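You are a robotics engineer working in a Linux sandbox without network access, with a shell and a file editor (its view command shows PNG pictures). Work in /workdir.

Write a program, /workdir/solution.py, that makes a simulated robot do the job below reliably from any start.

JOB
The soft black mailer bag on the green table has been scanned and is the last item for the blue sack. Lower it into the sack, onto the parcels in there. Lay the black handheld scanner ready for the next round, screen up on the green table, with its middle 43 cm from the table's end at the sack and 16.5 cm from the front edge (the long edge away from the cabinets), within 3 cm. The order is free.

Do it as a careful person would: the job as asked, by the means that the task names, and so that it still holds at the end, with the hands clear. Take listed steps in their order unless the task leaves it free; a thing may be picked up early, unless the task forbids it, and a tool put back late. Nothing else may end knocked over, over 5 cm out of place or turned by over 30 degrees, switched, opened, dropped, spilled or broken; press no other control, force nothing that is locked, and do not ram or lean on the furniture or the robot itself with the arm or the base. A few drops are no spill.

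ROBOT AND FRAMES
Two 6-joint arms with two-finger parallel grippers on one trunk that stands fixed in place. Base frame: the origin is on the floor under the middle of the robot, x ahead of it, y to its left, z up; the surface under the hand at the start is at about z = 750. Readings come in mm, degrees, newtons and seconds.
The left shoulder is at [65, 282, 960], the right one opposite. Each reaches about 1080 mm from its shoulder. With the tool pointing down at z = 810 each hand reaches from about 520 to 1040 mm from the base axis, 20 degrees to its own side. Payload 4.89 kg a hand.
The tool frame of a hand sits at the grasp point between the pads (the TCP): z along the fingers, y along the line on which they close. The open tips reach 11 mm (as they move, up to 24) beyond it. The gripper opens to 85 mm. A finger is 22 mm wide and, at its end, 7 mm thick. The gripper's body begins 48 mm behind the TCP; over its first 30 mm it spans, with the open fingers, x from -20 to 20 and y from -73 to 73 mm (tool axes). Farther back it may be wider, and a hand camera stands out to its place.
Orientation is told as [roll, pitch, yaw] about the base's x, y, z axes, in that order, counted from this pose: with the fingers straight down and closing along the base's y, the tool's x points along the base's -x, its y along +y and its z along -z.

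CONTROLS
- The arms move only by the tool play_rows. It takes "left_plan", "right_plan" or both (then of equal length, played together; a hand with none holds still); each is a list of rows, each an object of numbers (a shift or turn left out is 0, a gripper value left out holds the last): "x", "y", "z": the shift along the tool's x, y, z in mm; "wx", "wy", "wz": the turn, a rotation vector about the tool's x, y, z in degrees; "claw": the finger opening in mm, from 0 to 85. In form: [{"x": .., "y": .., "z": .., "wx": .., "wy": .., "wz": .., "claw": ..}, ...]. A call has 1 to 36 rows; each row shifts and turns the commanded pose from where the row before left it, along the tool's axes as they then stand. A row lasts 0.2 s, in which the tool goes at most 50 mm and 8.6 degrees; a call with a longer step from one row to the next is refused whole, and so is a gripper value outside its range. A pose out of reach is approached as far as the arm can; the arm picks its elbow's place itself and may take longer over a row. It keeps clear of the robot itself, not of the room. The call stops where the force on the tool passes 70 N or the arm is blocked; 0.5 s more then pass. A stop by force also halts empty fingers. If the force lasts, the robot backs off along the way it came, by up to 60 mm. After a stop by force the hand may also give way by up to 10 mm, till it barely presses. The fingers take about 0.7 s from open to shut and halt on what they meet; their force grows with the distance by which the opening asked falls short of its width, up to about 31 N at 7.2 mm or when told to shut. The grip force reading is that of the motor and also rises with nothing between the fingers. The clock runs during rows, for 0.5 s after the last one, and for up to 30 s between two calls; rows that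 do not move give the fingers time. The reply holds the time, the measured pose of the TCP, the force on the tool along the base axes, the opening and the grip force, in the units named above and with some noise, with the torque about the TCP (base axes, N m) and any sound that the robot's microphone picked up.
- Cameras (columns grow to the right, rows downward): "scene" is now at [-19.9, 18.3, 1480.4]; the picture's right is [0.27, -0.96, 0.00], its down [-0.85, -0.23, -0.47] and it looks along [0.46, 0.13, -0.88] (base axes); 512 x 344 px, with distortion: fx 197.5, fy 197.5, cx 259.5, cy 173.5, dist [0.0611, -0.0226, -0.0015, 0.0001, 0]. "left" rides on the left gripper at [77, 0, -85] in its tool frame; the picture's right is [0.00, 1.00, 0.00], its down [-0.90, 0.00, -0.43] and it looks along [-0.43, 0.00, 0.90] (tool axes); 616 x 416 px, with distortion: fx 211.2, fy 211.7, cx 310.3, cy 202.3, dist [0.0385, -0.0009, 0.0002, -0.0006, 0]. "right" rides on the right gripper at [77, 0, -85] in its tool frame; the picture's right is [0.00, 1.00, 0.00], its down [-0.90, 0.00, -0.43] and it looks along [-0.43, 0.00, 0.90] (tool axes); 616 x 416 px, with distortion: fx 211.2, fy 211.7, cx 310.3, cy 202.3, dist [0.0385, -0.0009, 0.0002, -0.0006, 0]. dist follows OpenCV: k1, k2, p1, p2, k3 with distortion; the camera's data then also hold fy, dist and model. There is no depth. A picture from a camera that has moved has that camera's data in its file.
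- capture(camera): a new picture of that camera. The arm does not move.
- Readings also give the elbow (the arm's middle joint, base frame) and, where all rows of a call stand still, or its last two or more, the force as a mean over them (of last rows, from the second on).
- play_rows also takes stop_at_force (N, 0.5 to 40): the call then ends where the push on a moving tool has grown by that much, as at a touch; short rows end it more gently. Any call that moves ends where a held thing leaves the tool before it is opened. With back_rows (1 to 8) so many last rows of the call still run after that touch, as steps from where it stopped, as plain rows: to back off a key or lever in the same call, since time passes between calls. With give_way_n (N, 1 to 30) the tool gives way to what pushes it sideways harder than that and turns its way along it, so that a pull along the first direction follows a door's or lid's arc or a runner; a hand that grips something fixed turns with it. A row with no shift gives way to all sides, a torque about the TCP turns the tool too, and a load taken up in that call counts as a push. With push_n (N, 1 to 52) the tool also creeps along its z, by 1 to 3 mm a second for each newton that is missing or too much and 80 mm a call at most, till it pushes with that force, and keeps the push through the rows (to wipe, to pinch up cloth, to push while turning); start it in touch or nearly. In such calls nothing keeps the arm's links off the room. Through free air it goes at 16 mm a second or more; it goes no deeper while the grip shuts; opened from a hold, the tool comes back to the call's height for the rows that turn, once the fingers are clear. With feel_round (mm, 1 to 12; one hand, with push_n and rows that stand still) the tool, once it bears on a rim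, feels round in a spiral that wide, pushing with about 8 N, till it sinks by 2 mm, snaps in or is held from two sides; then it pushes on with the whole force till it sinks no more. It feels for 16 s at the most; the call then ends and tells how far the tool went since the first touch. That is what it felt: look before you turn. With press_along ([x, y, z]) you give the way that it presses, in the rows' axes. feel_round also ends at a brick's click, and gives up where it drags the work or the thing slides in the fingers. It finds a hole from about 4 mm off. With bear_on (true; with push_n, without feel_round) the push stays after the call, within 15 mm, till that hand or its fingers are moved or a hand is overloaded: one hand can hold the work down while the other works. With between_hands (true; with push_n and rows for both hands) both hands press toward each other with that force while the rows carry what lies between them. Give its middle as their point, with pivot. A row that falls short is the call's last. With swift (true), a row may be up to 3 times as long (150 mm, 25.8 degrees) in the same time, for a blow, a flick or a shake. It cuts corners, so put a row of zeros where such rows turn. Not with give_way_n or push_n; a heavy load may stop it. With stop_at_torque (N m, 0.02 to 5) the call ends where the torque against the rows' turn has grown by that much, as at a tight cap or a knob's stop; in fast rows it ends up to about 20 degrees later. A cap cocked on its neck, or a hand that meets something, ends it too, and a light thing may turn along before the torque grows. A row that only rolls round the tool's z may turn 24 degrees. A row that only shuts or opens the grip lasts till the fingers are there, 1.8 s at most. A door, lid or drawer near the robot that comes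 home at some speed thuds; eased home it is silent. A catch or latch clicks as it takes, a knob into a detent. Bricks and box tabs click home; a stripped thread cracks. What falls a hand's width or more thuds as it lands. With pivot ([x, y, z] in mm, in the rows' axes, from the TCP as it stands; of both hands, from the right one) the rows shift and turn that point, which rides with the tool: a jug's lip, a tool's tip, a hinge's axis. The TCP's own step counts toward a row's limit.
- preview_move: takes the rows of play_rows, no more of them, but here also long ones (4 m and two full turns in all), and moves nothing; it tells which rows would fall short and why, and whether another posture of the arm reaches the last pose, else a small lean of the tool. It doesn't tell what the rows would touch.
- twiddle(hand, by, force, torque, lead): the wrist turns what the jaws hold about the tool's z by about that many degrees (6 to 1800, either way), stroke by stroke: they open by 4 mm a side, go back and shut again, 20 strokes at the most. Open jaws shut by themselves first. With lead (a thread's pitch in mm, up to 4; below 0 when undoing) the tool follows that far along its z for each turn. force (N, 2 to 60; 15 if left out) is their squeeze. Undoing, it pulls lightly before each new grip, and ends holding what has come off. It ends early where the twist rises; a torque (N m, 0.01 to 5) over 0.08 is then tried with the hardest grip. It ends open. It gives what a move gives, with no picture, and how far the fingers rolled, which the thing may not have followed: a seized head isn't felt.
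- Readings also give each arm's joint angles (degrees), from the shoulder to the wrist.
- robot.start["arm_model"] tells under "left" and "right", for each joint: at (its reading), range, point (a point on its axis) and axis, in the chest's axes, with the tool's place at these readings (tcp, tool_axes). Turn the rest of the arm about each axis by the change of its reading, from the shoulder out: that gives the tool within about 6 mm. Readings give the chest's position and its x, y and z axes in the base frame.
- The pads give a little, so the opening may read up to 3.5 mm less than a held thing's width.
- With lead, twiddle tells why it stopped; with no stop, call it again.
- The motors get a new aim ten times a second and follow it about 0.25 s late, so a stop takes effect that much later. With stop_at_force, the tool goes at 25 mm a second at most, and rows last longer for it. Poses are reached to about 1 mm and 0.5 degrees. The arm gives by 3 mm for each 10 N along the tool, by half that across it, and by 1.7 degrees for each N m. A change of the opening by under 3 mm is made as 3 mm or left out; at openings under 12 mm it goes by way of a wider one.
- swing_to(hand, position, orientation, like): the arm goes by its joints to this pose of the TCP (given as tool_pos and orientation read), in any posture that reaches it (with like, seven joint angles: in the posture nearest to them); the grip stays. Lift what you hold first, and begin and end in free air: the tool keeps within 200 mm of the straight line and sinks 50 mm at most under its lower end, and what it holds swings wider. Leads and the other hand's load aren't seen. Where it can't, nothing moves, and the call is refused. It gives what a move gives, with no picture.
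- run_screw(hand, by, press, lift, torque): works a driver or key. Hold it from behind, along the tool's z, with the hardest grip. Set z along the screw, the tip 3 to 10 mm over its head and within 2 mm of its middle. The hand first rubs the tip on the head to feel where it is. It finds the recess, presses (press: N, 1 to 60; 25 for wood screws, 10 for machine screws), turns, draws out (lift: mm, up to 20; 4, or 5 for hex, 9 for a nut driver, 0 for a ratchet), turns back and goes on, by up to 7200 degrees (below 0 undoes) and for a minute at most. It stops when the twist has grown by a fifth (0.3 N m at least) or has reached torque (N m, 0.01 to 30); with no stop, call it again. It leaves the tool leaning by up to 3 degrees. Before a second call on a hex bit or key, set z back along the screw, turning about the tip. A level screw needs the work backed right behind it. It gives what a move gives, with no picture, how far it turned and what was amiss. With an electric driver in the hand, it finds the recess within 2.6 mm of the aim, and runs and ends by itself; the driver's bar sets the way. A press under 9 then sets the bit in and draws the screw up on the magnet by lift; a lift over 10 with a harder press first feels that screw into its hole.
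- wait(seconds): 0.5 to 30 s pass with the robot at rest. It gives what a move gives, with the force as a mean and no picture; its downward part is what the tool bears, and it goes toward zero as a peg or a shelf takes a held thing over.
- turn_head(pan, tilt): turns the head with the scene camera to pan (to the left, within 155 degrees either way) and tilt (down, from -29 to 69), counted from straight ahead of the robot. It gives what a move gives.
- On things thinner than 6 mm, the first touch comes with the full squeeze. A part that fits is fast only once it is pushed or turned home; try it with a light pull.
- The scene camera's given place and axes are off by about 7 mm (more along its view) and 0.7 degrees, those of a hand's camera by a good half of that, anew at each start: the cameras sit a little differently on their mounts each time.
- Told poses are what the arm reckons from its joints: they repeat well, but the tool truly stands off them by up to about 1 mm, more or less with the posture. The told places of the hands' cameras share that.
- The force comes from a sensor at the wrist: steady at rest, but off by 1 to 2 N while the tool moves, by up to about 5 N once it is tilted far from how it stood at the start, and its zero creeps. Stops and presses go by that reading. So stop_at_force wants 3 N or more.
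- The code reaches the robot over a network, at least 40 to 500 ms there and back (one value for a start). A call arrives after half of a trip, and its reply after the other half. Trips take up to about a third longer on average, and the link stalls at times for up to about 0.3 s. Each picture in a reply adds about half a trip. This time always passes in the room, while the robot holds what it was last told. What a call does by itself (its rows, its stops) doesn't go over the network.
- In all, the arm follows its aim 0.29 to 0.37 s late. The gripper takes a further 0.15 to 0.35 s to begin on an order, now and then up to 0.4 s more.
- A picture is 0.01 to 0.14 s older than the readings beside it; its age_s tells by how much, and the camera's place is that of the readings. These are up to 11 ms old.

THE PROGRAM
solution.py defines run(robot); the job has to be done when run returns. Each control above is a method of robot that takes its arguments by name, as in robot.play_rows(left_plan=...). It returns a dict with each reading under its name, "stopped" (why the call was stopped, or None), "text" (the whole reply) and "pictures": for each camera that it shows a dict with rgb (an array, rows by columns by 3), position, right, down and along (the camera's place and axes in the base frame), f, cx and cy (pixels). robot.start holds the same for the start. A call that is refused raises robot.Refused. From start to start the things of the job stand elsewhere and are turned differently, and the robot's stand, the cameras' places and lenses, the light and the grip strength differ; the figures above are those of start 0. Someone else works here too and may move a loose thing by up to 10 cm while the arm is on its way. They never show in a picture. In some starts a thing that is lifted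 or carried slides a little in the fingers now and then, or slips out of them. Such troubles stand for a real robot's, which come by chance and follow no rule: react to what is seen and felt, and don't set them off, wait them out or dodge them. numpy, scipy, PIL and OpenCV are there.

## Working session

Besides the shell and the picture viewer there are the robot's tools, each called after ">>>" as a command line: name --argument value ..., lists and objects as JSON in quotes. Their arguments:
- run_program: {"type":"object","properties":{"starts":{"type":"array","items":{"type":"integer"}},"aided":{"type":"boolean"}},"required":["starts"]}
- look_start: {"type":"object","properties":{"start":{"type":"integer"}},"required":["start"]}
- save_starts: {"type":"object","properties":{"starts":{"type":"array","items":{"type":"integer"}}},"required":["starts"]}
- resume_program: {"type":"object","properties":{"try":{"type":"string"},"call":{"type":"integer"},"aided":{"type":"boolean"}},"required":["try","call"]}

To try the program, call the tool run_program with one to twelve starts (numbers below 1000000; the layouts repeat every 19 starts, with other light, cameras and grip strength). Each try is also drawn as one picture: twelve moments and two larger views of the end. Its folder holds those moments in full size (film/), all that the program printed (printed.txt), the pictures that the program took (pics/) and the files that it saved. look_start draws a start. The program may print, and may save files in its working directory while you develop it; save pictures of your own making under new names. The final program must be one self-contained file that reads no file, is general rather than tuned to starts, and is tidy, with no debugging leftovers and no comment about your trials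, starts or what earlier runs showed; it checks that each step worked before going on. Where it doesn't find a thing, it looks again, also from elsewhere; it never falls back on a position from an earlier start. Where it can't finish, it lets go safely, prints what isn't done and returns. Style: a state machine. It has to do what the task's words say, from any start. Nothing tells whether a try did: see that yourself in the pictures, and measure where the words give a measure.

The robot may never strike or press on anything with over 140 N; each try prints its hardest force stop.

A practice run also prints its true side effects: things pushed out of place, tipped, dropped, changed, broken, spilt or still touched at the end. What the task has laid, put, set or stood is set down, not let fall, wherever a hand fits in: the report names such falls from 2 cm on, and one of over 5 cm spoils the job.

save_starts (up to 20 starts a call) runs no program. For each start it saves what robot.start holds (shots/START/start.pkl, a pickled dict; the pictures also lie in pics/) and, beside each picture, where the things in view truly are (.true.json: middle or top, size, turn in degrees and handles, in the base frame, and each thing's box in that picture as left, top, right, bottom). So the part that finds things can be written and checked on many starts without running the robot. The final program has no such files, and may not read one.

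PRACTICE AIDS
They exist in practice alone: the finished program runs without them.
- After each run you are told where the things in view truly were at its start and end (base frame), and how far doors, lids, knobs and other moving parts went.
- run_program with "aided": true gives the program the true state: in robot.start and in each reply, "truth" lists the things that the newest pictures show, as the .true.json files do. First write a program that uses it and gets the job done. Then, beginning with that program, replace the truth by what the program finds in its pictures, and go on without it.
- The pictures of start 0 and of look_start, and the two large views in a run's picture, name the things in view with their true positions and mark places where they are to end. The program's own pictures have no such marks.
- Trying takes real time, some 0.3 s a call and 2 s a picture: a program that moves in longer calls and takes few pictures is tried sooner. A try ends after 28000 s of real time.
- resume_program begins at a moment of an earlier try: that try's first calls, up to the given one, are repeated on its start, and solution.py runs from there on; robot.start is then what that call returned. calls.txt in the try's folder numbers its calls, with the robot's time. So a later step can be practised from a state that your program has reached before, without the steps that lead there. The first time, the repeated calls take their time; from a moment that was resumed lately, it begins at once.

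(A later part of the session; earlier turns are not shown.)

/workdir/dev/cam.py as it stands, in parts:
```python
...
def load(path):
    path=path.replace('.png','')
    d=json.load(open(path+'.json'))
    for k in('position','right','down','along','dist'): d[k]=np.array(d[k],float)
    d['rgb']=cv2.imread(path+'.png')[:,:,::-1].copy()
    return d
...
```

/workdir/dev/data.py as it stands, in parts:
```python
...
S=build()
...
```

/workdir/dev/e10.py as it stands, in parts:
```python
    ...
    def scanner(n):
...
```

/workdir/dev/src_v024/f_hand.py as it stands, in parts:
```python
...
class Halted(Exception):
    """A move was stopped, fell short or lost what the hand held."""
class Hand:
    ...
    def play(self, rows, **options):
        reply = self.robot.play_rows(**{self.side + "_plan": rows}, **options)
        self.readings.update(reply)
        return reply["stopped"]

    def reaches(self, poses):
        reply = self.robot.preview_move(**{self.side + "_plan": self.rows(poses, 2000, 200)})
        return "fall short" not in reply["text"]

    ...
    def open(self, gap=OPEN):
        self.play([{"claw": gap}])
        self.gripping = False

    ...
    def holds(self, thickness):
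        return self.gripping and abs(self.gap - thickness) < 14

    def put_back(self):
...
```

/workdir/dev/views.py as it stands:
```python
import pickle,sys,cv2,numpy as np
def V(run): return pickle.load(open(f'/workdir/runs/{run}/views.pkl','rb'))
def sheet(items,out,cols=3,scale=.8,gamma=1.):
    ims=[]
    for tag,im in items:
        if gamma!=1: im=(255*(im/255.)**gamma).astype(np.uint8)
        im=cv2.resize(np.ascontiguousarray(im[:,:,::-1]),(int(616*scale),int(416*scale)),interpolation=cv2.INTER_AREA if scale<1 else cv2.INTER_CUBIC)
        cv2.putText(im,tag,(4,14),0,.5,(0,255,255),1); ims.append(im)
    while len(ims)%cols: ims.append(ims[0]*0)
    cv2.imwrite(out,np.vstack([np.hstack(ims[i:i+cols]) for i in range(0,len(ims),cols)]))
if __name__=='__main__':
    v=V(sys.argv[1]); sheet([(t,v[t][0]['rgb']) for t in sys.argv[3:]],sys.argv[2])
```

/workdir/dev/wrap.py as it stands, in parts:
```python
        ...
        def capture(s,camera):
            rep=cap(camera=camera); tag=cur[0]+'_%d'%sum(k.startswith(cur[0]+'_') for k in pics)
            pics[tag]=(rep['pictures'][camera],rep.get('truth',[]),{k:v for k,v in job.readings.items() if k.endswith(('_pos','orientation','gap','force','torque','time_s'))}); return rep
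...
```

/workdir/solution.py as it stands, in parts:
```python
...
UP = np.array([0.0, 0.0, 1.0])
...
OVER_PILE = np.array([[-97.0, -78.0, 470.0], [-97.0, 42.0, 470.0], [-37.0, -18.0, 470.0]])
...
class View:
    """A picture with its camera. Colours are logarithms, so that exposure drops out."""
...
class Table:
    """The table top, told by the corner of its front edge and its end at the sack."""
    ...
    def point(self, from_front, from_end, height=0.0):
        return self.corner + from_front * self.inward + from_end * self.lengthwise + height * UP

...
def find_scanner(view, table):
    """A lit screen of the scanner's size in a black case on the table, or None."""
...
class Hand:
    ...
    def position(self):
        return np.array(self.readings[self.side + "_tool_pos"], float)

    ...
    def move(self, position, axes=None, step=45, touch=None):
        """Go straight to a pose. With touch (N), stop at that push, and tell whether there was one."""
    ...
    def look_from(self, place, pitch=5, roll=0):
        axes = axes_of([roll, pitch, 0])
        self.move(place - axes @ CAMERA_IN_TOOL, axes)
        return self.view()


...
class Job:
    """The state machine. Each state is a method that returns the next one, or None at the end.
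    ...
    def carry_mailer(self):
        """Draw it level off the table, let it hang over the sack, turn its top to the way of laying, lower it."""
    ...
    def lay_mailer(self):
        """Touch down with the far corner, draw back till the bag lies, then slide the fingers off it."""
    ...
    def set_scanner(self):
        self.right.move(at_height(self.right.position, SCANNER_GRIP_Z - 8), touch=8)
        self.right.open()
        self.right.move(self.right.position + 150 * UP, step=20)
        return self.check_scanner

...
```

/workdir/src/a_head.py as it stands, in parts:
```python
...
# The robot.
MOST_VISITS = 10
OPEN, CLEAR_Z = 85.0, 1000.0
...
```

>>> run_program --starts '[101,103,104,106,108,110,113,115,116,118]'

```text
start 101: the program ran to its end; ended at 115 s after 74 calls; force stops 0; side effects: none; picture: runs/026_start101/film.png
truly, at the start (base frame, mm): black mailer bag middle [519.0, -21.0, 874.0]; blue sack middle [815.0, 476.0, 321.0]; handheld scanner middle [767.0, -150.0, 760.0], turned -37.0 degrees; green table top [677.0, -499.0, 750.0], turned -94.0 degrees; front scan key middle [732.0, -198.0, 770.0], slid to -0.0 (shut 0.0, open 1.0); held parcel middle [520.0, -30.0, 804.0], turned -90.0 degrees; left scan key middle [744.0, -118.0, 760.0], slid to -0.0 (shut 0.0, open 1.0); long parcel middle [711.0, -533.0, 787.0], turned -52.0 degrees; tall parcel middle [891.0, -422.0, 843.0], turned -45.0 degrees
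truly, at the end (base frame, mm): black mailer bag middle [709.0, 479.0, 253.0]; blue sack middle [814.0, 477.0, 320.0]; handheld scanner middle [469.0, -240.0, 760.0], turned -37.0 degrees; green table top [677.0, -499.0, 750.0], turned -94.0 degrees; front scan key middle [434.0, -288.0, 770.0], slid to -0.0 (shut 0.0, open 1.0); held parcel middle [520.0, -30.0, 804.0], turned -90.0 degrees; long parcel middle [711.0, -533.0, 787.0], turned -52.0 degrees
truly, parts that move: front scan key slides from 0 (shut) to 1 (open) mm: -0 at the start, -0 to -0 on the way, -0 at the end; left scan key slides from 0 (shut) to 1 (open) mm: -0 at the start, -0 to -0 on the way, -0 at the end; left cabinet left door turns from 0 (shut) to 100 (open) degrees: 4.6 at the start, 4.6 to 4.6 on the way, 4.6 at the end; right scan key slides from 0 (shut) to 1 (open) mm: -0 at the start, -0 to -0 on the way, -0 at the end; scanner power key slides from 0 (shut) to 1 (open) mm: -0 at the start, -0 to -0 on the way, -0 at the end
Done.

start 103: the program ran to its end; ended at 141 s after 74 calls; force stops 0; side effects: none; picture: runs/026_start103/film.png
truly, at the start (base frame, mm): black mailer bag middle [519.0, 29.0, 874.0]; blue sack middle [815.0, 526.0, 321.0]; handheld scanner middle [752.0, -56.0, 760.0], turned -37.0 degrees; green table top [677.0, -449.0, 750.0], turned -94.0 degrees; front scan key middle [717.0, -104.0, 770.0], slid to -0.0 (shut 0.0, open 1.0); held parcel middle [520.0, 20.0, 804.0], turned -90.0 degrees; left scan key middle [729.0, -24.0, 760.0], slid to -0.0 (shut 0.0, open 1.0); long parcel middle [711.0, -483.0, 787.0], turned -52.0 degrees; tall parcel middle [891.0, -372.0, 843.0], turned -45.0 degrees
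truly, at the end (base frame, mm): black mailer bag middle [719.0, 525.0, 256.0]; blue sack middle [815.0, 527.0, 320.0]; handheld scanner middle [474.0, -184.0, 760.0], turned -36.0 degrees; green table top [677.0, -449.0, 750.0], turned -94.0 degrees; front scan key middle [439.0, -231.0, 770.0], slid to -0.0 (shut 0.0, open 1.0); held parcel middle [520.0, 20.0, 804.0], turned -90.0 degrees; long parcel middle [711.0, -483.0, 787.0], turned -52.0 degrees
truly, parts that move: front scan key slides from 0 (shut) to 1 (open) mm: -0 at the start, -0 to -0 on the way, -0 at the end; left scan key slides from 0 (shut) to 1 (open) mm: -0 at the start, -0 to -0 on the way, -0 at the end; left cabinet left door turns from 0 (shut) to 100 (open) degrees: 4.6 at the start, 4.6 to 4.6 on the way, 4.6 at the end; right scan key slides from 0 (shut) to 1 (open) mm: -0 at the start, -0 to -0 on the way, -0 at the end; scanner power key slides from 0 (shut) to 1 (open) mm: -0 at the start, -0 to -0 on the way, -0 at the end
Done.

start 104: the program ran to its end; ended at 209 s after 144 calls; force stops 0; side effects: none; picture: runs/026_start104/film.png
truly, at the start (base frame, mm): black mailer bag middle [519.0, -71.0, 874.0]; blue sack middle [815.0, 426.0, 321.0]; handheld scanner middle [814.0, -95.0, 760.0], turned -37.0 degrees; green table top [677.0, -549.0, 750.0], turned -94.0 degrees; held parcel middle [520.0, -80.0, 804.0], turned -90.0 degrees; front scan key middle [779.0, -143.0, 770.0], slid to -0.0 (shut 0.0, open 1.0)
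truly, at the end (base frame, mm): black mailer bag middle [708.0, 419.0, 252.0]; blue sack middle [814.0, 427.0, 320.0]; handheld scanner middle [479.0, -278.0, 760.0], turned -38.0 degrees; green table top [677.0, -549.0, 750.0], turned -94.0 degrees; front scan key middle [443.0, -325.0, 770.0], slid to -0.0 (shut 0.0, open 1.0); held parcel middle [520.0, -80.0, 804.0], turned -90.0 degrees; long parcel middle [711.0, -583.0, 787.0], turned -52.0 degrees
truly, parts that move: front scan key slides from 0 (shut) to 1 (open) mm: -0 at the start, -0 to -0 on the way, -0 at the end; left cabinet left door turns from 0 (shut) to 100 (open) degrees: 4.6 at the start, 4.6 to 4.6 on the way, 4.6 at the end; left scan key slides from 0 (shut) to 1 (open) mm: -0 at the start, -0 to -0 on the way, -0 at the end; right scan key slides from 0 (shut) to 1 (open) mm: -0 at the start, -0 to -0 on the way, -0 at the end; scanner power key slides from 0 (shut) to 1 (open) mm: -0 at the start, -0 to -0 on the way, -0 at the end
carry_scanner: stopped in row 8 (right hand): the held thing left the tool; the commanded pose is now the measured one
carry_scanner: stopped in row 2 (right hand): the held thing left the tool; the commanded pose is now the measured one
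carry_scanner: stopped in row 2 (right hand): the held thing left the tool; the commanded pose is now the measured one
Done.

start 106: the program ran to its end; ended at 119 s after 74 calls; force stops 0; side effects: none; picture: runs/026_start106/film.png
truly, at the start (base frame, mm): black mailer bag middle [519.0, 29.0, 874.0]; blue sack middle [815.0, 526.0, 321.0]; handheld scanner middle [728.0, 93.0, 760.0], turned -37.0 degrees; green table top [677.0, -449.0, 750.0], turned -94.0 degrees; held parcel middle [520.0, 20.0, 804.0], turned -90.0 degrees; left scan key middle [705.0, 125.0, 760.0], slid to -0.0 (shut 0.0, open 1.0); front scan key middle [693.0, 45.0, 770.0], slid to -0.0 (shut 0.0, open 1.0)
truly, at the end (base frame, mm): black mailer bag middle [720.0, 525.0, 256.0]; blue sack middle [815.0, 527.0, 320.0]; handheld scanner middle [481.0, -179.0, 760.0], turned -36.0 degrees; green table top [677.0, -449.0, 750.0], turned -94.0 degrees; front scan key middle [446.0, -227.0, 770.0], slid to -0.0 (shut 0.0, open 1.0); held parcel middle [520.0, 20.0, 804.0], turned -90.0 degrees; long parcel middle [711.0, -483.0, 787.0], turned -52.0 degrees
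truly, parts that move: left scan key slides from 0 (shut) to 1 (open) mm: -0 at the start, -0 to -0 on the way, -0 at the end; front scan key slides from 0 (shut) to 1 (open) mm: -0 at the start, -0 to -0 on the way, -0 at the end; left cabinet left door turns from 0 (shut) to 100 (open) degrees: 4.6 at the start, 4.6 to 4.6 on the way, 4.6 at the end; right scan key slides from 0 (shut) to 1 (open) mm: -0 at the start, -0 to -0 on the way, -0 at the end; scanner power key slides from 0 (shut) to 1 (open) mm: -0 at the start, -0 to -0 on the way, -0 at the end
Done.

start 108: the program ran to its end; ended at 169 s after 114 calls; force stops 0; side effects: none; picture: runs/026_start108/film.png
truly, at the start (base frame, mm): black mailer bag middle [519.0, -71.0, 874.0]; blue sack middle [815.0, 426.0, 321.0]; handheld scanner middle [840.0, -82.0, 760.0], turned -37.0 degrees; green table top [677.0, -549.0, 750.0], turned -94.0 degrees; held parcel middle [520.0, -80.0, 804.0], turned -90.0 degrees; front scan key middle [805.0, -130.0, 770.0], slid to -0.0 (shut 0.0, open 1.0); left scan key middle [817.0, -50.0, 760.0], slid to -0.0 (shut 0.0, open 1.0); tall parcel middle [891.0, -472.0, 843.0], turned -45.0 degrees; long parcel middle [711.0, -583.0, 787.0], turned -52.0 degrees; orange-taped parcel middle [1001.0, -261.0, 765.0], turned -87.0 degrees
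truly, at the end (base frame, mm): black mailer bag middle [710.0, 413.0, 253.0]; blue sack middle [814.0, 426.0, 320.0]; handheld scanner middle [469.0, -283.0, 760.0], turned -38.0 degrees; green table top [677.0, -549.0, 750.0], turned -94.0 degrees; front scan key middle [433.0, -330.0, 770.0], slid to -0.0 (shut 0.0, open 1.0); held parcel middle [520.0, -80.0, 804.0], turned -90.0 degrees; long parcel middle [711.0, -583.0, 787.0], turned -52.0 degrees
truly, parts that move: front scan key slides from 0 (shut) to 1 (open) mm: -0 at the start, -0 to -0 on the way, -0 at the end; left scan key slides from 0 (shut) to 1 (open) mm: -0 at the start, -0 to -0 on the way, -0 at the end; left cabinet left door turns from 0 (shut) to 100 (open) degrees: 4.6 at the start, 4.6 to 4.6 on the way, 4.6 at the end; right scan key slides from 0 (shut) to 1 (open) mm: -0 at the start, -0 to -0 on the way, -0 at the end; scanner power key slides from 0 (shut) to 1 (open) mm: -0 at the start, -0 to -0 on the way, -0 at the end
set_scanner: stopped in row 1 (right hand): the held thing left the tool; the commanded pose is now the measured one
Done.

start 110: the program ran to its end; ended at 168 s after 99 calls; force stops 0; side effects: none; picture: runs/026_start110/film.png
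truly, at the start (base frame, mm): black mailer bag middle [519.0, 29.0, 874.0]; blue sack middle [815.0, 526.0, 321.0]; handheld scanner middle [836.0, -134.0, 760.0], turned -37.0 degrees; green table top [677.0, -449.0, 750.0], turned -94.0 degrees; front scan key middle [801.0, -182.0, 770.0], slid to -0.0 (shut 0.0, open 1.0); left scan key middle [813.0, -102.0, 760.0], slid to -0.0 (shut 0.0, open 1.0); tall parcel middle [891.0, -372.0, 843.0], turned -45.0 degrees; long parcel middle [711.0, -483.0, 787.0], turned -52.0 degrees; held parcel middle [520.0, 20.0, 804.0], turned -90.0 degrees; orange-taped parcel middle [1001.0, -161.0, 765.0], turned -87.0 degrees; patterned parcel middle [976.0, -464.0, 856.0], turned -72.0 degrees
truly, at the end (base frame, mm): black mailer bag middle [727.0, 527.0, 258.0]; blue sack middle [815.0, 527.0, 320.0]; handheld scanner middle [479.0, -184.0, 760.0], turned -36.0 degrees; green table top [677.0, -449.0, 750.0], turned -94.0 degrees; front scan key middle [444.0, -232.0, 770.0], slid to -0.0 (shut 0.0, open 1.0); held parcel middle [520.0, 20.0, 804.0], turned -90.0 degrees; long parcel middle [711.0, -483.0, 787.0], turned -52.0 degrees
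truly, parts that move: front scan key slides from 0 (shut) to 1 (open) mm: -0 at the start, -0 to -0 on the way, -0 at the end; left scan key slides from 0 (shut) to 1 (open) mm: -0 at the start, -0 to -0 on the way, -0 at the end; left cabinet left door turns from 0 (shut) to 100 (open) degrees: 4.6 at the start, 4.6 to 4.6 on the way, 4.6 at the end; right scan key slides from 0 (shut) to 1 (open) mm: -0 at the start, -0 to -0 on the way, -0 at the end; scanner power key slides from 0 (shut) to 1 (open) mm: -0 at the start, -0 to -0 on the way, -0 at the end
carry_scanner: stopped in row 6 (right hand): the held thing left the tool; the commanded pose is now the measured one
Done.

start 113: the program ran to its end; ended at 137 s after 74 calls; force stops 0; side effects: none; picture: runs/026_start113/film.png
truly, at the start (base frame, mm): black mailer bag middle [469.0, -71.0, 874.0]; blue sack middle [765.0, 426.0, 321.0]; handheld scanner middle [731.0, 30.0, 760.0], turned -37.0 degrees; green table top [627.0, -549.0, 750.0], turned -94.0 degrees; held parcel middle [470.0, -80.0, 804.0], turned -90.0 degrees; front scan key middle [696.0, -18.0, 770.0], slid to -0.0 (shut 0.0, open 1.0); tall parcel middle [841.0, -472.0, 843.0], turned -45.0 degrees; left scan key middle [708.0, 62.0, 760.0], slid to -0.0 (shut 0.0, open 1.0); long parcel middle [661.0, -583.0, 787.0], turned -52.0 degrees
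truly, at the end (base frame, mm): black mailer bag middle [668.0, 420.0, 256.0]; blue sack middle [764.0, 426.0, 320.0]; handheld scanner middle [425.0, -288.0, 760.0], turned -37.0 degrees; green table top [627.0, -549.0, 750.0], turned -94.0 degrees; front scan key middle [390.0, -335.0, 770.0], slid to -0.0 (shut 0.0, open 1.0); held parcel middle [470.0, -80.0, 804.0], turned -90.0 degrees; long parcel middle [661.0, -583.0, 787.0], turned -52.0 degrees
truly, parts that move: front scan key slides from 0 (shut) to 1 (open) mm: -0 at the start, -0 to -0 on the way, -0 at the end; left scan key slides from 0 (shut) to 1 (open) mm: -0 at the start, -0 to -0 on the way, -0 at the end; left cabinet left door turns from 0 (shut) to 100 (open) degrees: 4.6 at the start, 4.6 to 4.6 on the way, 4.6 at the end; right scan key slides from 0 (shut) to 1 (open) mm: -0 at the start, -0 to -0 on the way, -0 at the end; scanner power key slides from 0 (shut) to 1 (open) mm: -0 at the start, -0 to -0 on the way, -0 at the end
Done.

start 115: the program ran to its end; ended at 254 s after 168 calls; force stops 0; side effects: none; picture: runs/026_start115/film.png
truly, at the start (base frame, mm): black mailer bag middle [519.0, -71.0, 874.0]; blue sack middle [815.0, 426.0, 321.0]; handheld scanner middle [845.0, -271.0, 760.0], turned -37.0 degrees; green table top [677.0, -549.0, 750.0], turned -94.0 degrees; held parcel middle [520.0, -80.0, 804.0], turned -90.0 degrees; front scan key middle [810.0, -319.0, 770.0], slid to -0.0 (shut 0.0, open 1.0); left scan key middle [822.0, -239.0, 760.0], slid to -0.0 (shut 0.0, open 1.0)
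truly, at the end (base frame, mm): black mailer bag middle [700.0, 416.0, 250.0]; blue sack middle [814.0, 427.0, 320.0]; handheld scanner middle [463.0, -285.0, 760.0], turned -37.0 degrees; green table top [677.0, -549.0, 750.0], turned -94.0 degrees; front scan key middle [427.0, -332.0, 770.0], slid to -0.0 (shut 0.0, open 1.0); held parcel middle [520.0, -80.0, 804.0], turned -90.0 degrees; long parcel middle [711.0, -583.0, 787.0], turned -52.0 degrees
truly, parts that move: front scan key slides from 0 (shut) to 1 (open) mm: -0 at the start, -0 to -0 on the way, -0 at the end; left scan key slides from 0 (shut) to 1 (open) mm: -0 at the start, -0 to -0 on the way, -0 at the end; left cabinet left door turns from 0 (shut) to 100 (open) degrees: 4.6 at the start, 4.6 to 4.6 on the way, 4.6 at the end; right scan key slides from 0 (shut) to 1 (open) mm: -0 at the start, -0 to -0 on the way, -0 at the end; scanner power key slides from 0 (shut) to 1 (open) mm: -0 at the start, -0 to -0 on the way, -0 at the end
carry_scanner: stopped in row 2 (right hand): the held thing left the tool; the commanded pose is now the measured one
carry_scanner: stopped in row 10 (right hand): the held thing left the tool; the commanded pose is now the measured one
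carry_scanner: stopped in row 2 (right hand): the held thing left the tool; the commanded pose is now the measured one
carry_scanner: stopped in row 11 (right hand): the held thing left the tool; the commanded pose is now the measured one
Done.

start 116: the program ran to its end; ended at 135 s after 74 calls; force stops 0; side effects: none; picture: runs/026_start116/film.png
truly, at the start (base frame, mm): black mailer bag middle [469.0, -21.0, 874.0]; blue sack middle [765.0, 476.0, 321.0]; handheld scanner middle [699.0, -185.0, 760.0], turned -37.0 degrees; green table top [627.0, -499.0, 750.0], turned -94.0 degrees; front scan key middle [664.0, -233.0, 770.0], slid to -0.0 (shut 0.0, open 1.0); tall parcel middle [841.0, -422.0, 843.0], turned -45.0 degrees; left scan key middle [676.0, -153.0, 760.0], slid to -0.0 (shut 0.0, open 1.0); long parcel middle [661.0, -533.0, 787.0], turned -52.0 degrees; patterned parcel middle [926.0, -514.0, 856.0], turned -72.0 degrees; orange-taped parcel middle [951.0, -211.0, 765.0], turned -87.0 degrees; held parcel middle [470.0, -30.0, 804.0], turned -90.0 degrees
truly, at the end (base frame, mm): black mailer bag middle [664.0, 486.0, 254.0]; blue sack middle [764.0, 477.0, 320.0]; handheld scanner middle [428.0, -232.0, 760.0], turned -36.0 degrees; green table top [627.0, -499.0, 750.0], turned -94.0 degrees; front scan key middle [392.0, -280.0, 770.0], slid to -0.0 (shut 0.0, open 1.0); held parcel middle [470.0, -30.0, 804.0], turned -90.0 degrees; long parcel middle [661.0, -533.0, 787.0], turned -52.0 degrees
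truly, parts that move: front scan key slides from 0 (shut) to 1 (open) mm: -0 at the start, -0 to -0 on the way, -0 at the end; left scan key slides from 0 (shut) to 1 (open) mm: -0 at the start, -0 to -0 on the way, -0 at the end; left cabinet left door turns from 0 (shut) to 100 (open) degrees: 4.6 at the start, 4.6 to 4.6 on the way, 4.6 at the end; right scan key slides from 0 (shut) to 1 (open) mm: -0 at the start, -0 to -0 on the way, -0 at the end; scanner power key slides from 0 (shut) to 1 (open) mm: -0 at the start, -0 to -0 on the way, -0 at the end
Done.

start 118: the program ran to its end; ended at 237 s after 129 calls; force stops 0; side effects: none; picture: runs/026_start118/film.png
truly, at the start (base frame, mm): black mailer bag middle [519.0, 29.0, 874.0]; blue sack middle [815.0, 526.0, 321.0]; handheld scanner middle [987.0, 101.0, 760.0], turned -37.0 degrees; green table top [677.0, -449.0, 750.0], turned -94.0 degrees; held parcel middle [520.0, 20.0, 804.0], turned -90.0 degrees; tall parcel middle [891.0, -372.0, 843.0], turned -45.0 degrees; long parcel middle [711.0, -483.0, 787.0], turned -52.0 degrees
truly, at the end (base frame, mm): black mailer bag middle [715.0, 525.0, 255.0]; blue sack middle [815.0, 527.0, 320.0]; handheld scanner middle [473.0, -186.0, 760.0], turned -37.0 degrees; green table top [677.0, -449.0, 750.0], turned -94.0 degrees; front scan key middle [437.0, -233.0, 770.0], slid to -0.0 (shut 0.0, open 1.0); held parcel middle [520.0, 20.0, 804.0], turned -90.0 degrees; long parcel middle [711.0, -483.0, 787.0], turned -52.0 degrees
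truly, parts that move: left cabinet left door turns from 0 (shut) to 100 (open) degrees: 4.6 at the start, 4.6 to 4.6 on the way, 4.6 at the end; front scan key slides from 0 (shut) to 1 (open) mm: -0 at the start, -0 to -0 on the way, -0 at the end; left scan key slides from 0 (shut) to 1 (open) mm: -0 at the start, -0 to -0 on the way, -0 at the end; right scan key slides from 0 (shut) to 1 (open) mm: -0 at the start, -0 to -0 on the way, -0 at the end; scanner power key slides from 0 (shut) to 1 (open) mm: -0 at the start, -0 to -0 on the way, -0 at the end
carry_scanner: stopped in row 5 (right hand): the held thing left the tool; the commanded pose is now the measured one
Done.
```

View /workdir/runs/026_start115/film.png

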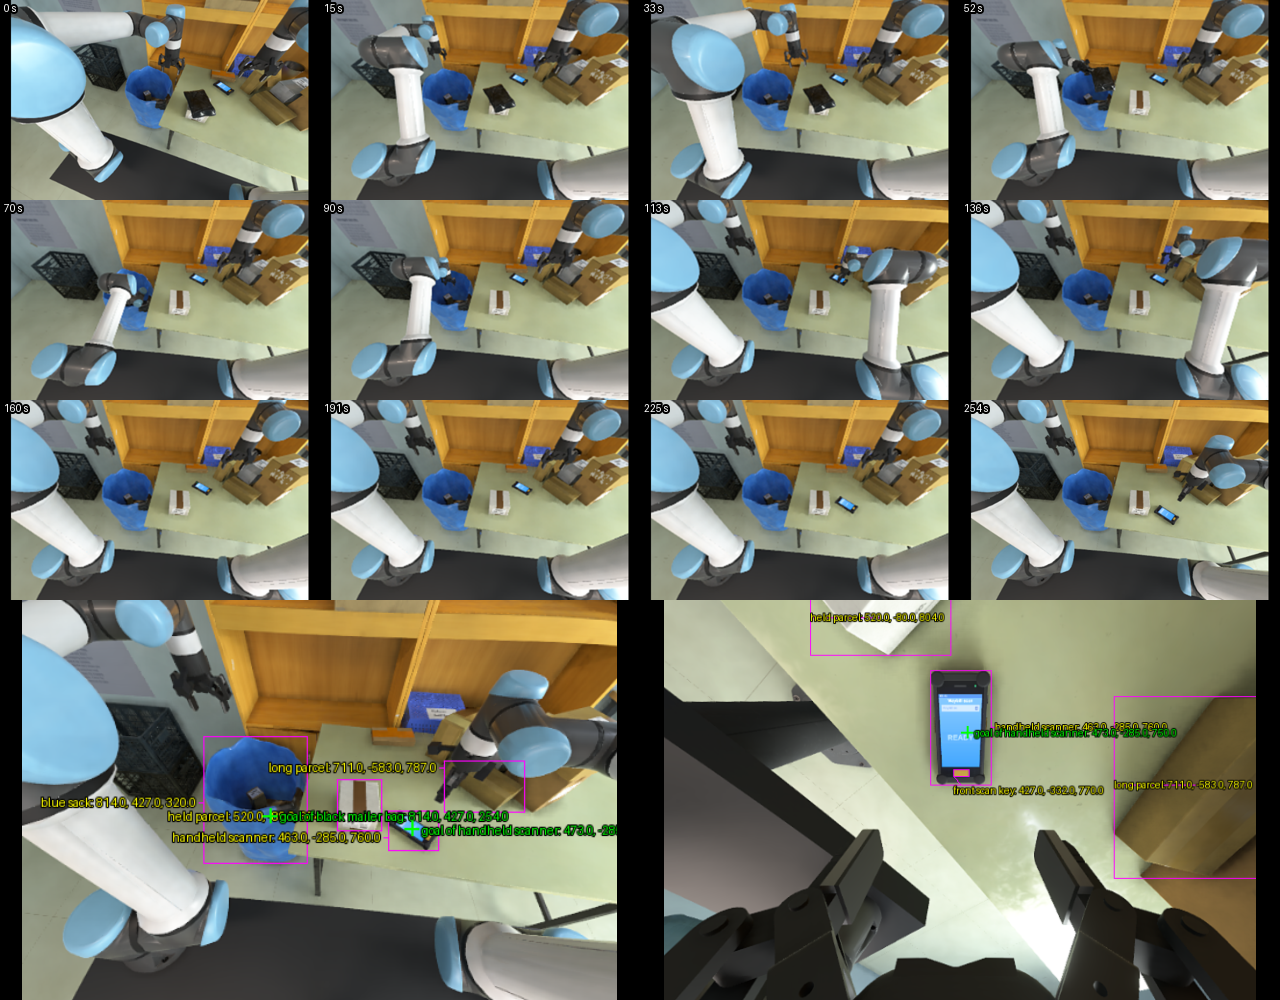

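```bash
cd /workdir && cat runs/026_start115/printed.txt; sed -n 55,170p runs/026_start115/calls.txt | tr '\n' ';' | sed 's/play_rows/P/g; s/capture/C/g; s/preview_move/V/g; s/ s / /g'
```

```text
carry_scanner: stopped in row 2 (right hand): the held thing left the tool; the commanded pose is now the measured one
carry_scanner: stopped in row 10 (right hand): the held thing left the tool; the commanded pose is now the measured one
carry_scanner: stopped in row 2 (right hand): the held thing left the tool; the commanded pose is now the measured one
carry_scanner: stopped in row 11 (right hand): the held thing left the tool; the commanded pose is now the measured one
Done.
55 99.2 P;56 99.5 C;57 100.0 V;58 104.0 P;59 104.3 C;60 105.8 P;61 106.0 C;62 107.2 P;63 107.4 C;64 109.4 P;65 111.2 P;66 113.2 P;67 114.7 P;68 115.7 P;69 115.9 V;70 116.9 P;71 119.0 P;72 121.0 P;73 122.8 P;74 123.0 V;75 127.0 P;76 128.8 P;77 129.0 C;78 131.1 P;79 131.3 C;80 131.7 V;81 135.7 P;82 136.0 C;83 137.3 P;84 137.6 C;85 138.7 P;86 138.9 C;87 140.1 P;88 141.9 P;89 144.1 P;90 145.3 P;91 147.9 P;92 149.0 P;93 149.2 V;94 150.2 P;95 152.2 P;96 154.2 P;97 156.1 P;98 156.3 V;99 160.3 P;100 161.5 P;101 161.7 C;102 163.7 P;103 163.9 C;104 164.3 V;105 168.3 P;106 168.6 C;107 169.9 P;108 170.2 C;109 171.3 P;110 171.5 C;111 172.7 P;112 174.5 P;113 176.7 P;114 178.0 P;115 179.0 P;116 179.3 V;117 180.3 P;118 182.5 P;119 184.5 P;120 186.3 P;121 186.6 V;122 190.6 P;123 191.8 P;124 192.0 C;125 194.8 P;126 195.1 C;127 195.5 V;128 200.3 P;129 200.5 C;130 201.9 P;131 202.2 C;132 203.3 P;133 203.6 C;134 204.7 P;135 206.5 P;136 208.5 P;137 209.7 P;138 212.9 P;139 214.0 P;140 214.2 V;141 215.2 P;142 217.2 P;143 219.2 P;144 221.1 P;145 221.3 V;146 225.3 P;147 226.9 P;148 227.1 C;149 229.2 P;150 229.4 C;151 229.9 V;152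 233.9 P;153 234.1 C;154 235.6 P;155 235.8 C;156 237.0 P;157 237.2 C;158 238.4 P;159 240.2 P;160 242.2 P;161 243.4 P;162 244.6 P;163 246.1 P;164 248.4 P;165 249.8 P;166 252.2 P;167 252.5 C;168 253.8 P;
```

```bash
cd /workdir && cp solution.py dev/solution_026.py && cat > dev/e16.py <<'E'


def run(robot):
    job=Job(robot); R=job.right
    def say(tag):
        rep=robot.capture(camera='right'); job.readings.update(rep)
        for t in rep['truth']:
            if t['name']=='handheld scanner':
                print(tag,'t',rep['time_s'],R.position.round(),'gap',R.gap,'grip',rep['right_grip_force'],'F',rep['right_contact_force'],'T',rep['right_torque'],'rel',(np.array(t['centre'])-R.position).round(1),'tilt',t.get('tilt'))
    say('shut'); ax=R.axes
    try:
        R.move(R.position+30*UP,ax,step=20); say('up')
        for k in range(8):
            R.move(R.position+[-45,0,0],ax,step=20); say(k)
    except Halted as e:
        print(e); say('after')
E
cat src/*.py dev/e16.py > solution.py
```

```text
(no output)
```

>>> resume_program --try "026_start115" --call 89 --aided true

```text
start 115: the program crashed; ended at 145 s after 1 calls; force stops 0; side effects: scanner is still touched; picture: runs/027_start115/film.png
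truly, at the start (base frame, mm): black mailer bag middle [519.0, -71.0, 874.0]; blue sack middle [815.0, 426.0, 321.0]; handheld scanner middle [845.0, -271.0, 760.0], turned -37.0 degrees; green table top [677.0, -549.0, 750.0], turned -94.0 degrees; held parcel middle [520.0, -80.0, 804.0], turned -90.0 degrees; front scan key middle [810.0, -319.0, 770.0], slid to -0.0 (shut 0.0, open 1.0); left scan key middle [822.0, -239.0, 760.0], slid to -0.0 (shut 0.0, open 1.0)
truly, at the end (base frame, mm): black mailer bag middle [700.0, 416.0, 250.0]; blue sack middle [814.0, 427.0, 320.0]; handheld scanner middle [845.0, -274.0, 760.0], turned -37.0 degrees; front scan key middle [809.0, -322.0, 770.0], slid to -0.0 (shut 0.0, open 1.0); left scan key middle [822.0, -242.0, 760.0], slid to -0.0 (shut 0.0, open 1.0); right scan key middle [882.0, -287.0, 761.0], slid to -0.0 (shut 0.0, open 1.0); orange-taped parcel middle [1001.0, -261.0, 765.0], turned -87.0 degrees; tall parcel middle [891.0, -472.0, 843.0], turned -45.0 degrees; long parcel middle [711.0, -583.0, 787.0], turned -52.0 degrees; patterned parcel middle [976.0, -564.0, 856.0], turned -72.0 degrees; held parcel middle [520.0, -80.0, 804.0], turned -90.0 degrees; blue basket middle [1219.0, -498.0, 771.0], turned -94.0 degrees
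truly, parts that move: front scan key slides from 0 (shut) to 1 (open) mm: -0 at the start, -0 to -0 on the way, -0 at the end; left scan key slides from 0 (shut) to 1 (open) mm: -0 at the start, -0 to -0 on the way, -0 at the end; left cabinet left door turns from 0 (shut) to 100 (open) degrees: 4.6 at the start, 4.6 to 4.6 on the way, 4.6 at the end; right scan key slides from 0 (shut) to 1 (open) mm: -0 at the start, -0 to -0 on the way, -0 at the end
Traceback (most recent call last):
  File "solution.py", line 883, in run
    say('shut'); ax=R.axes
    ~~~^^^^^^^^
  File "solution.py", line 882, in say
    print(tag,'t',rep['time_s'],R.position.round(),'gap',R.gap,'grip',rep['right_grip_force'],'F',rep['right_contact_force'],'T',rep['right_torque'],'rel',(np.array(t['centre'])-R.position).round(1),'tilt',t.get('tilt'))
                  ~~~^^^^^^^^^^
KeyError: 'time_s'
```

```bash
cd /workdir && sed -i "s/rep=robot.capture(camera='right'); job.readings.update(rep)/rep=dict(job.readings); rep.update(robot.capture(camera='right'))/" dev/e16.py && cat src/*.py dev/e16.py > solution.py
```

```text
(no output)
```

>>> resume_program --try "026_start115" --call 89 --aided true

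```text
start 115: the program ran to its end; ended at 160 s after 19 calls; force stops 0; side effects: none; picture: runs/028_start115/film.png
truly, at the start (base frame, mm): black mailer bag middle [519.0, -71.0, 874.0]; blue sack middle [815.0, 426.0, 321.0]; handheld scanner middle [845.0, -271.0, 760.0], turned -37.0 degrees; green table top [677.0, -549.0, 750.0], turned -94.0 degrees; held parcel middle [520.0, -80.0, 804.0], turned -90.0 degrees; front scan key middle [810.0, -319.0, 770.0], slid to -0.0 (shut 0.0, open 1.0); left scan key middle [822.0, -239.0, 760.0], slid to -0.0 (shut 0.0, open 1.0)
truly, at the end (base frame, mm): black mailer bag middle [700.0, 416.0, 250.0]; blue sack middle [814.0, 427.0, 320.0]; handheld scanner middle [530.0, -274.0, 760.0], turned -36.0 degrees; green table top [677.0, -549.0, 750.0], turned -94.0 degrees; left scan key middle [507.0, -243.0, 760.0], slid to -0.0 (shut 0.0, open 1.0); right scan key middle [568.0, -286.0, 760.0], slid to -0.0 (shut 0.0, open 1.0); scanner power key middle [587.0, -259.0, 760.0], slid to -0.0 (shut 0.0, open 1.0); held parcel middle [520.0, -80.0, 804.0], turned -90.0 degrees; long parcel middle [711.0, -583.0, 787.0], turned -52.0 degrees; tall parcel middle [891.0, -472.0, 843.0], turned -45.0 degrees
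truly, parts that move: front scan key slides from 0 (shut) to 1 (open) mm: -0 at the start, -0 to -0 on the way, -0 at the end; left scan key slides from 0 (shut) to 1 (open) mm: -0 at the start, -0 to -0 on the way, -0 at the end; right scan key slides from 0 (shut) to 1 (open) mm: -0 at the start, -0 to -0 on the way, -0 at the end; scanner power key slides from 0 (shut) to 1 (open) mm: -0 at the start, -0 to -0 on the way, -0 at the end
shut t 144.1 [ 830. -293.  770.] gap 73.9 grip 37.1 F [-0.4, 0.2, 1.1] T [-0.09, -0.03, 0.01] rel [14.2 18.8 -9.9] tilt 0
up t 145.6 [ 831. -293.  800.] gap 73.9 grip 37.3 F [0.1, 0.6, -2.3] T [-0.12, 0.05, -0.01] rel [14.2 18.9 -9.9] tilt 0
0 t 147.4 [ 786. -293.  801.] gap 73.9 grip 36.6 F [0.4, 0.4, -2.4] T [-0.09, 0.1, 0.01] rel [14.5 18.8 -9.6] tilt 0
1 t 149.2 [ 741. -293.  800.] gap 73.9 grip 36.3 F [0.7, 0.1, -2.4] T [-0.04, 0.15, 0.01] rel [14.3 18.9 -8.9] tilt 0
2 t 150.9 [ 696. -293.  801.] gap 73.9 grip 36.4 F [0.0, 0.2, -2.5] T [-0.06, 0.05, 0.01] rel [14.3 18.8 -9.8] tilt 0
3 t 152.7 [ 651. -293.  800.] gap 73.9 grip 36.4 F [0.6, 0.1, -2.2] T [-0.05, 0.13, 0.0] rel [14.4 19.3 -8.9] tilt 0
4 t 154.5 [ 606. -293.  800.] gap 73.9 grip 37.0 F [0.1, 0.2, -2.1] T [-0.07, 0.06, 0.01] rel [14.3 18.9 -9.8] tilt 0
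5 t 156.2 [ 561. -293.  800.] gap 73.9 grip 36.5 F [0.9, 0.2, -2.1] T [-0.08, 0.17, 0.0] rel [14.7 18.9 -9.2] tilt 0
6 t 158.0 [ 516. -294.  801.] gap 73.7 grip 0.1 F [0.1, -0.1, -0.1] T [0.03, 0.03, -0.01] rel [ 14.1  19.6 -41.1] tilt 0
stopped in row 1 (right hand): the held thing left the tool; the commanded pose is now the measured one
after t 159.2 [ 512. -294.  800.] gap 0.0 grip 22.9 F [0.5, 0.5, 0.1] T [-0.06, 0.06, 0.01] rel [ 18.4  19.7 -39.8] tilt 0
```

```bash
cd /workdir && python3 - <<'E'
def sub(f,a,b):
    s=open(f).read(); assert s.count(a)==1,(f,a,s.count(a))
    open(f,'w').write(s.replace(a,b))
sub('src/a_head.py','MOST_VISITS = 10','MOST_VISITS = 15')
sub('src/f_hand.py','''        return self.gripping and abs(self.gap - thickness) < 14
''','''        return self.gripping and abs(self.gap - thickness) < 14 and self.readings[self.side + "_grip_force"] > 5
''')
E
cat > dev/e17.py <<'E'


def run(robot):
    job=Job(robot); L=job.left; n={'stay':0,'mv':0}
    st=job.mailer_stayed
    def stayed():
        n['stay']+=1
        return st() and n['stay']!=2
    job.mailer_stayed=stayed
    mv=L.move
    def move(*a,**k):
        r=mv(*a,**k)
        if L.gripping:
            n['mv']+=1; print('mv',n['mv'],L.position.round(),L.gap,job.readings['left_grip_force'])
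            if n['mv']==FAIL: raise Halted('forced')
        return r
    L.move=move
    job.parts=job.parts[:1]
    job.run()
E
(cat src/*.py; echo FAIL=2; cat dev/e17.py) > solution.py
```

```text
(no output)
```

>>> run_program --starts '[12]' --aided true

```text
start 12: the program ran to its end; ended at 171 s after 94 calls; force stops 0; side effects: none; picture: runs/029_start12/film.png
truly, at the start (base frame, mm): black mailer bag middle [569.0, -71.0, 874.0]; blue sack middle [865.0, 426.0, 321.0]; handheld scanner middle [1028.0, -10.0, 760.0], turned -37.0 degrees; green table top [727.0, -549.0, 750.0], turned -94.0 degrees; held parcel middle [570.0, -80.0, 804.0], turned -90.0 degrees
truly, at the end (base frame, mm): black mailer bag middle [778.0, 421.0, 259.0]; blue sack middle [864.0, 426.0, 320.0]; handheld scanner middle [1028.0, -10.0, 760.0], turned -37.0 degrees; green table top [727.0, -549.0, 750.0], turned -94.0 degrees; held parcel middle [570.0, -81.0, 804.0], turned -90.0 degrees
truly, parts that move: left cabinet left door turns from 0 (shut) to 100 (open) degrees: 4.6 at the start, 4.6 to 4.6 on the way, 4.6 at the end; left scan key slides from 0 (shut) to 1 (open) mm: -0 at the start, -0 to -0 on the way, -0 at the end; front scan key slides from 0 (shut) to 1 (open) mm: -0 at the start, -0 to -0 on the way, -0 at the end
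mv 1 [612.  21. 935.] 23.5 43.9
mv 2 [736. 294. 933.] 23.5 43.3
carry_mailer: forced
mv 3 [611.  21. 937.] 23.5 44.2
mv 4 [612.  22. 880.] 23.5 43.7
mv 5 [615.  14. 926.] 23.5 44.0
mv 6 [755. 281. 925.] 23.5 43.8
mv 7 [790. 424. 900.] 23.5 43.6
mv 8 [791. 424. 900.] 23.5 44.1
mv 9 [790. 424. 900.] 23.5 44.0
mv 10 [790. 414. 668.] 23.5 44.5
mv 11 [790. 409. 468.] 23.5 43.4
mv 12 [791. 408. 432.] 23.5 43.4
mv 13 [792. 379. 393.] 23.5 44.1
mv 14 [793. 344. 333.] 23.5 43.4
Done.
```

```bash
cd /workdir && cat > dev/e18.py <<'E'


def run(robot):
    job=Job(robot); R=job.right; job.parts=job.parts[1:]
    turns=[70,70,-200]; cs=job.carry_scanner
    def carry_scanner():
        print('grip',job.scanner_grip,job.scanner.middle.round(),round(job.scanner.yaw))
        if not turns: return cs()
        a=turns.pop(0); 
        if abs(a)>150: a=100
        Q=Rotation.from_euler('z',a*SIGN,degrees=True).as_matrix(); m=job.scanner.middle
        off=R.position-m; to=job.table.point(420,330)
        R.move(R.position+30*UP,step=20); R.move(to+off+30*UP,step=20)
        R.move(to+Q@off+30*UP,Q@R.axes)
        job.set_scanner()
        return job.recover
    job.carry_scanner=carry_scanner
    job.run()
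E
(cat src/*.py; echo SIGN=1; cat dev/e18.py) > solution.py
```

```text
(no output)
```

>>> run_program --starts '[6,10]' --aided true

```text
start 6: the program ran to its end; ended at 212 s after 183 calls; force stops 0; side effects: none; picture: runs/030_start6/film.png
truly, at the start (base frame, mm): black mailer bag middle [519.0, -21.0, 874.0]; blue sack middle [815.0, 476.0, 321.0]; handheld scanner middle [767.0, -150.0, 760.0], turned -37.0 degrees; green table top [677.0, -499.0, 750.0], turned -94.0 degrees; front scan key middle [732.0, -198.0, 770.0], slid to -0.0 (shut 0.0, open 1.0); left scan key middle [744.0, -118.0, 760.0], slid to -0.0 (shut 0.0, open 1.0); held parcel middle [520.0, -30.0, 804.0], turned -90.0 degrees; tall parcel middle [891.0, -422.0, 843.0], turned -45.0 degrees; long parcel middle [711.0, -533.0, 787.0], turned -52.0 degrees; orange-taped parcel middle [1001.0, -211.0, 765.0], turned -87.0 degrees; patterned parcel middle [976.0, -514.0, 856.0], turned -72.0 degrees
truly, at the end (base frame, mm): black mailer bag middle [519.0, -21.0, 874.0]; blue sack middle [815.0, 476.0, 321.0]; handheld scanner middle [475.0, -233.0, 760.0], turned 160.0 degrees; green table top [677.0, -499.0, 750.0], turned -94.0 degrees; front scan key middle [495.0, -178.0, 770.0], slid to -0.0 (shut 0.0, open 1.0); left scan key middle [506.0, -257.0, 760.0], slid to -0.0 (shut 0.0, open 1.0); held parcel middle [520.0, -30.0, 804.0], turned -90.0 degrees; long parcel middle [711.0, -533.0, 787.0], turned -52.0 degrees
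truly, parts that move: front scan key slides from 0 (shut) to 1 (open) mm: -0 at the start, -0 to -0 on the way, -0 at the end; left scan key slides from 0 (shut) to 1 (open) mm: -0 at the start, -0 to -0 on the way, -0 at the end; right scan key slides from 0 (shut) to 1 (open) mm: -0 at the start, -0 to -0 on the way, -0 at the end; scanner power key slides from 0 (shut) to 1 (open) mm: -0 at the start, -0 to -0 on the way, -0 at the end
grip (0, 0) [ 766. -150.  750.] 54
grip (0, 0) [ 735. -149.  750.] 124
grip (0, 0) [ 736. -149.  750.] 194
carry_scanner: stopped in row 11 (right hand): the held thing left the tool; the commanded pose is now the measured one
grip (0, 0) [ 732. -157.  750.] 249
carry_scanner: stopped in row 2 (right hand): the held thing left the tool; the commanded pose is now the measured one
grip (0, 0) [ 732. -156.  750.] 249
carry_scanner: stopped in row 6 (right hand): the held thing left the tool; the commanded pose is now the measured one
grip (0, 0) [ 710. -176.  750.] 249
carry_scanner: stopped in row 2 (right hand): the held thing left the tool; the commanded pose is now the measured one
grip (0, 0) [ 711. -172.  750.] 250
Done.

start 10: the program ran to its end; ended at 192 s after 135 calls; force stops 0; side effects: none; picture: runs/030_start10/film.png
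truly, at the start (base frame, mm): black mailer bag middle [569.0, -71.0, 874.0]; blue sack middle [865.0, 426.0, 321.0]; handheld scanner middle [884.0, -196.0, 760.0], turned -37.0 degrees; green table top [727.0, -549.0, 750.0], turned -94.0 degrees; held parcel middle [570.0, -80.0, 804.0], turned -90.0 degrees; front scan key middle [849.0, -244.0, 770.0], slid to -0.0 (shut 0.0, open 1.0); left scan key middle [861.0, -164.0, 760.0], slid to -0.0 (shut 0.0, open 1.0)
truly, at the end (base frame, mm): black mailer bag middle [569.0, -71.0, 874.0]; blue sack middle [865.0, 426.0, 321.0]; handheld scanner middle [522.0, -283.0, 760.0], turned 149.0 degrees; green table top [727.0, -549.0, 750.0], turned -94.0 degrees; front scan key middle [553.0, -233.0, 770.0], slid to -0.0 (shut 0.0, open 1.0); held parcel middle [570.0, -80.0, 804.0], turned -90.0 degrees; long parcel middle [761.0, -583.0, 787.0], turned -52.0 degrees
truly, parts that move: front scan key slides from 0 (shut) to 1 (open) mm: -0 at the start, -0 to -0 on the way, -0 at the end; left scan key slides from 0 (shut) to 1 (open) mm: -0 at the start, -0 to -0 on the way, -0 at the end; right scan key slides from 0 (shut) to 1 (open) mm: -0 at the start, -0 to -0 on the way, -0 at the end; scanner power key slides from 0 (shut) to 1 (open) mm: -0 at the start, -0 to -0 on the way, -0 at the end
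grip (0, 0) [ 887. -195.  750.] 53
grip (0, 0) [ 782. -204.  750.] 123
carry_scanner: stopped in row 6 (right hand): the held thing left the tool; the commanded pose is now the measured one
grip (0, 0) [ 778. -203.  750.] 139
grip (0, 0) [ 781. -205.  750.] 239
carry_scanner: stopped in row 2 (right hand): the held thing left the tool; the commanded pose is now the measured one
grip (0, 0) [ 782. -203.  750.] 238
Done.
```

```bash
cd /workdir && cat src/*.py > solution.py && cat runs/026_start104/pics/008_right.json | head -c 600; echo; cat > dev/t_moved.py <<'E'
import sys,json,os
sys.path.insert(0,'/workdir/dev')
from data import *
from PIL import Image
T=S.Table(np.array([200.,600.,750.]),-4)
for d in sorted(glob.glob('/workdir/runs/%s_*'%sys.argv[1])):
    seq=[]
    for f in sorted(glob.glob(d+'/pics/*_right.png')):
        p=json.load(open(f[:-3]+'json')); p['rgb']=np.array(Image.open(f).convert('RGB'))
        s=S.find_scanner(S.View(p),T)
        if s is not None and (not seq or np.linalg.norm(s.middle[:2]-seq[-1][1])>18): seq.append((os.path.basename(f)[:3],s.middle[:2].round().astype(int)))
    print(os.path.basename(d),*['%s:%d,%d'%(a,*b) for a,b in seq])
E
python3 dev/t_moved.py 026
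```

```text
{"position": [460.4, -302.2, 1199.1], "right": [-0.0021, 1.0, -0.0026], "down": [0.9351, 0.003, 0.3544], "along": [0.3545, -0.0016, -0.9351], "f": 211.2, "cx": 310.3, "cy": 202.3, "fy": 211.7, "dist": [0.0385, -0.0009, 0.0002, -0.0006, 0], "model": "radial", "age_s": 0.03}
026_start101 008:758,-158 091:464,-238
026_start103 009:753,-57 094:472,-186
026_start104 068:812,-98 097:775,-152 171:477,-281
026_start106 000:733,95 091:478,-183
026_start108 000:839,-84 115:466,-287
026_start110 000:834,-135 100:503,-185 122:477,-189
026_start113 000:730,27 094:422,-290
026_start115 000:837,-277 125:726,-292 178:545,-303 199:463,-281
026_start116 000:701,-183 093:429,-237
026_start118 073:981,99 103:683,-145 134:643,-176 156:473,-183
```

```bash
cd /workdir && cat > dev/e19.py <<'E'


def run(robot):
    job=Job(robot); L=job.left
    o=np.round((L.position-[562,69,929])/50)*50; o[2]=0
    job.bed=o+np.array(BED); job.pile=o+[827,498,230]; L.gripping=True
    job.carry_mailer(); job.lay_mailer()
    L.look_from(job.pile+OVER_PILE[-1])
    for t in robot.capture(camera='left')['truth']:
        if 'oblong' in t['name'] or 'mailer' in t['name']: print(t['name'],t['centre']-o,t.get('tilt'),(np.array(t['corners'])-o).astype(int).tolist() if 'corners' in t else '')
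E
(cat src/*.py; echo BED=700,478,232; cat dev/e19.py) > solution.py
```

```text
(no output)
```

>>> resume_program --try "024_start36" --call 32 --aided true

```text
start 36: the program ran to its end; ended at 89 s after 18 calls; force stops 0; side effects: none; picture: runs/031_start36/film.png
truly, at the start (base frame, mm): black mailer bag middle [469.0, -71.0, 874.0]; blue sack middle [765.0, 426.0, 321.0]; handheld scanner middle [860.0, 13.0, 760.0], turned -37.0 degrees; green table top [627.0, -549.0, 750.0], turned -94.0 degrees; held parcel middle [470.0, -80.0, 804.0], turned -90.0 degrees; tall parcel middle [841.0, -472.0, 843.0], turned -45.0 degrees; long parcel middle [661.0, -583.0, 787.0], turned -52.0 degrees; front scan key middle [825.0, -35.0, 770.0], slid to -0.0 (shut 0.0, open 1.0); orange-taped parcel middle [951.0, -261.0, 765.0], turned -87.0 degrees
truly, at the end (base frame, mm): black mailer bag middle [630.0, 424.0, 243.0]; blue sack middle [763.0, 426.0, 320.0]; handheld scanner middle [860.0, 13.0, 760.0], turned -37.0 degrees; green table top [627.0, -549.0, 750.0], turned -94.0 degrees; left cabinet left door middle [1034.0, 331.0, 383.0], turned to 4.6 degrees (shut 0.0, open 100.0); small oblong parcel middle [821.0, 380.0, 256.0], turned 0.0 degrees; small upright parcel middle [882.0, 532.0, 253.0], turned -42.0 degrees; held parcel middle [470.0, -80.0, 804.0], turned -90.0 degrees; wide bagged parcel middle [698.0, 425.0, 209.0], turned -90.0 degrees
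truly, parts that move: front scan key slides from 0 (shut) to 1 (open) mm: -0 at the start, -0 to -0 on the way, -0 at the end; left cabinet left door turns from 0 (shut) to 100 (open) degrees: 4.6 at the start, 4.6 to 4.6 on the way, 4.6 at the end
black mailer bag [680. 474. 243.] None [[785, 522, 278], [657, 592, 237], [572, 421, 207], [700, 351, 251]]
small oblong parcel [871. 430. 256.] 38
```

```bash
cd /workdir && cat src/*.py > solution.py && python3 -c "import solution"
```

```text
(no output)
```

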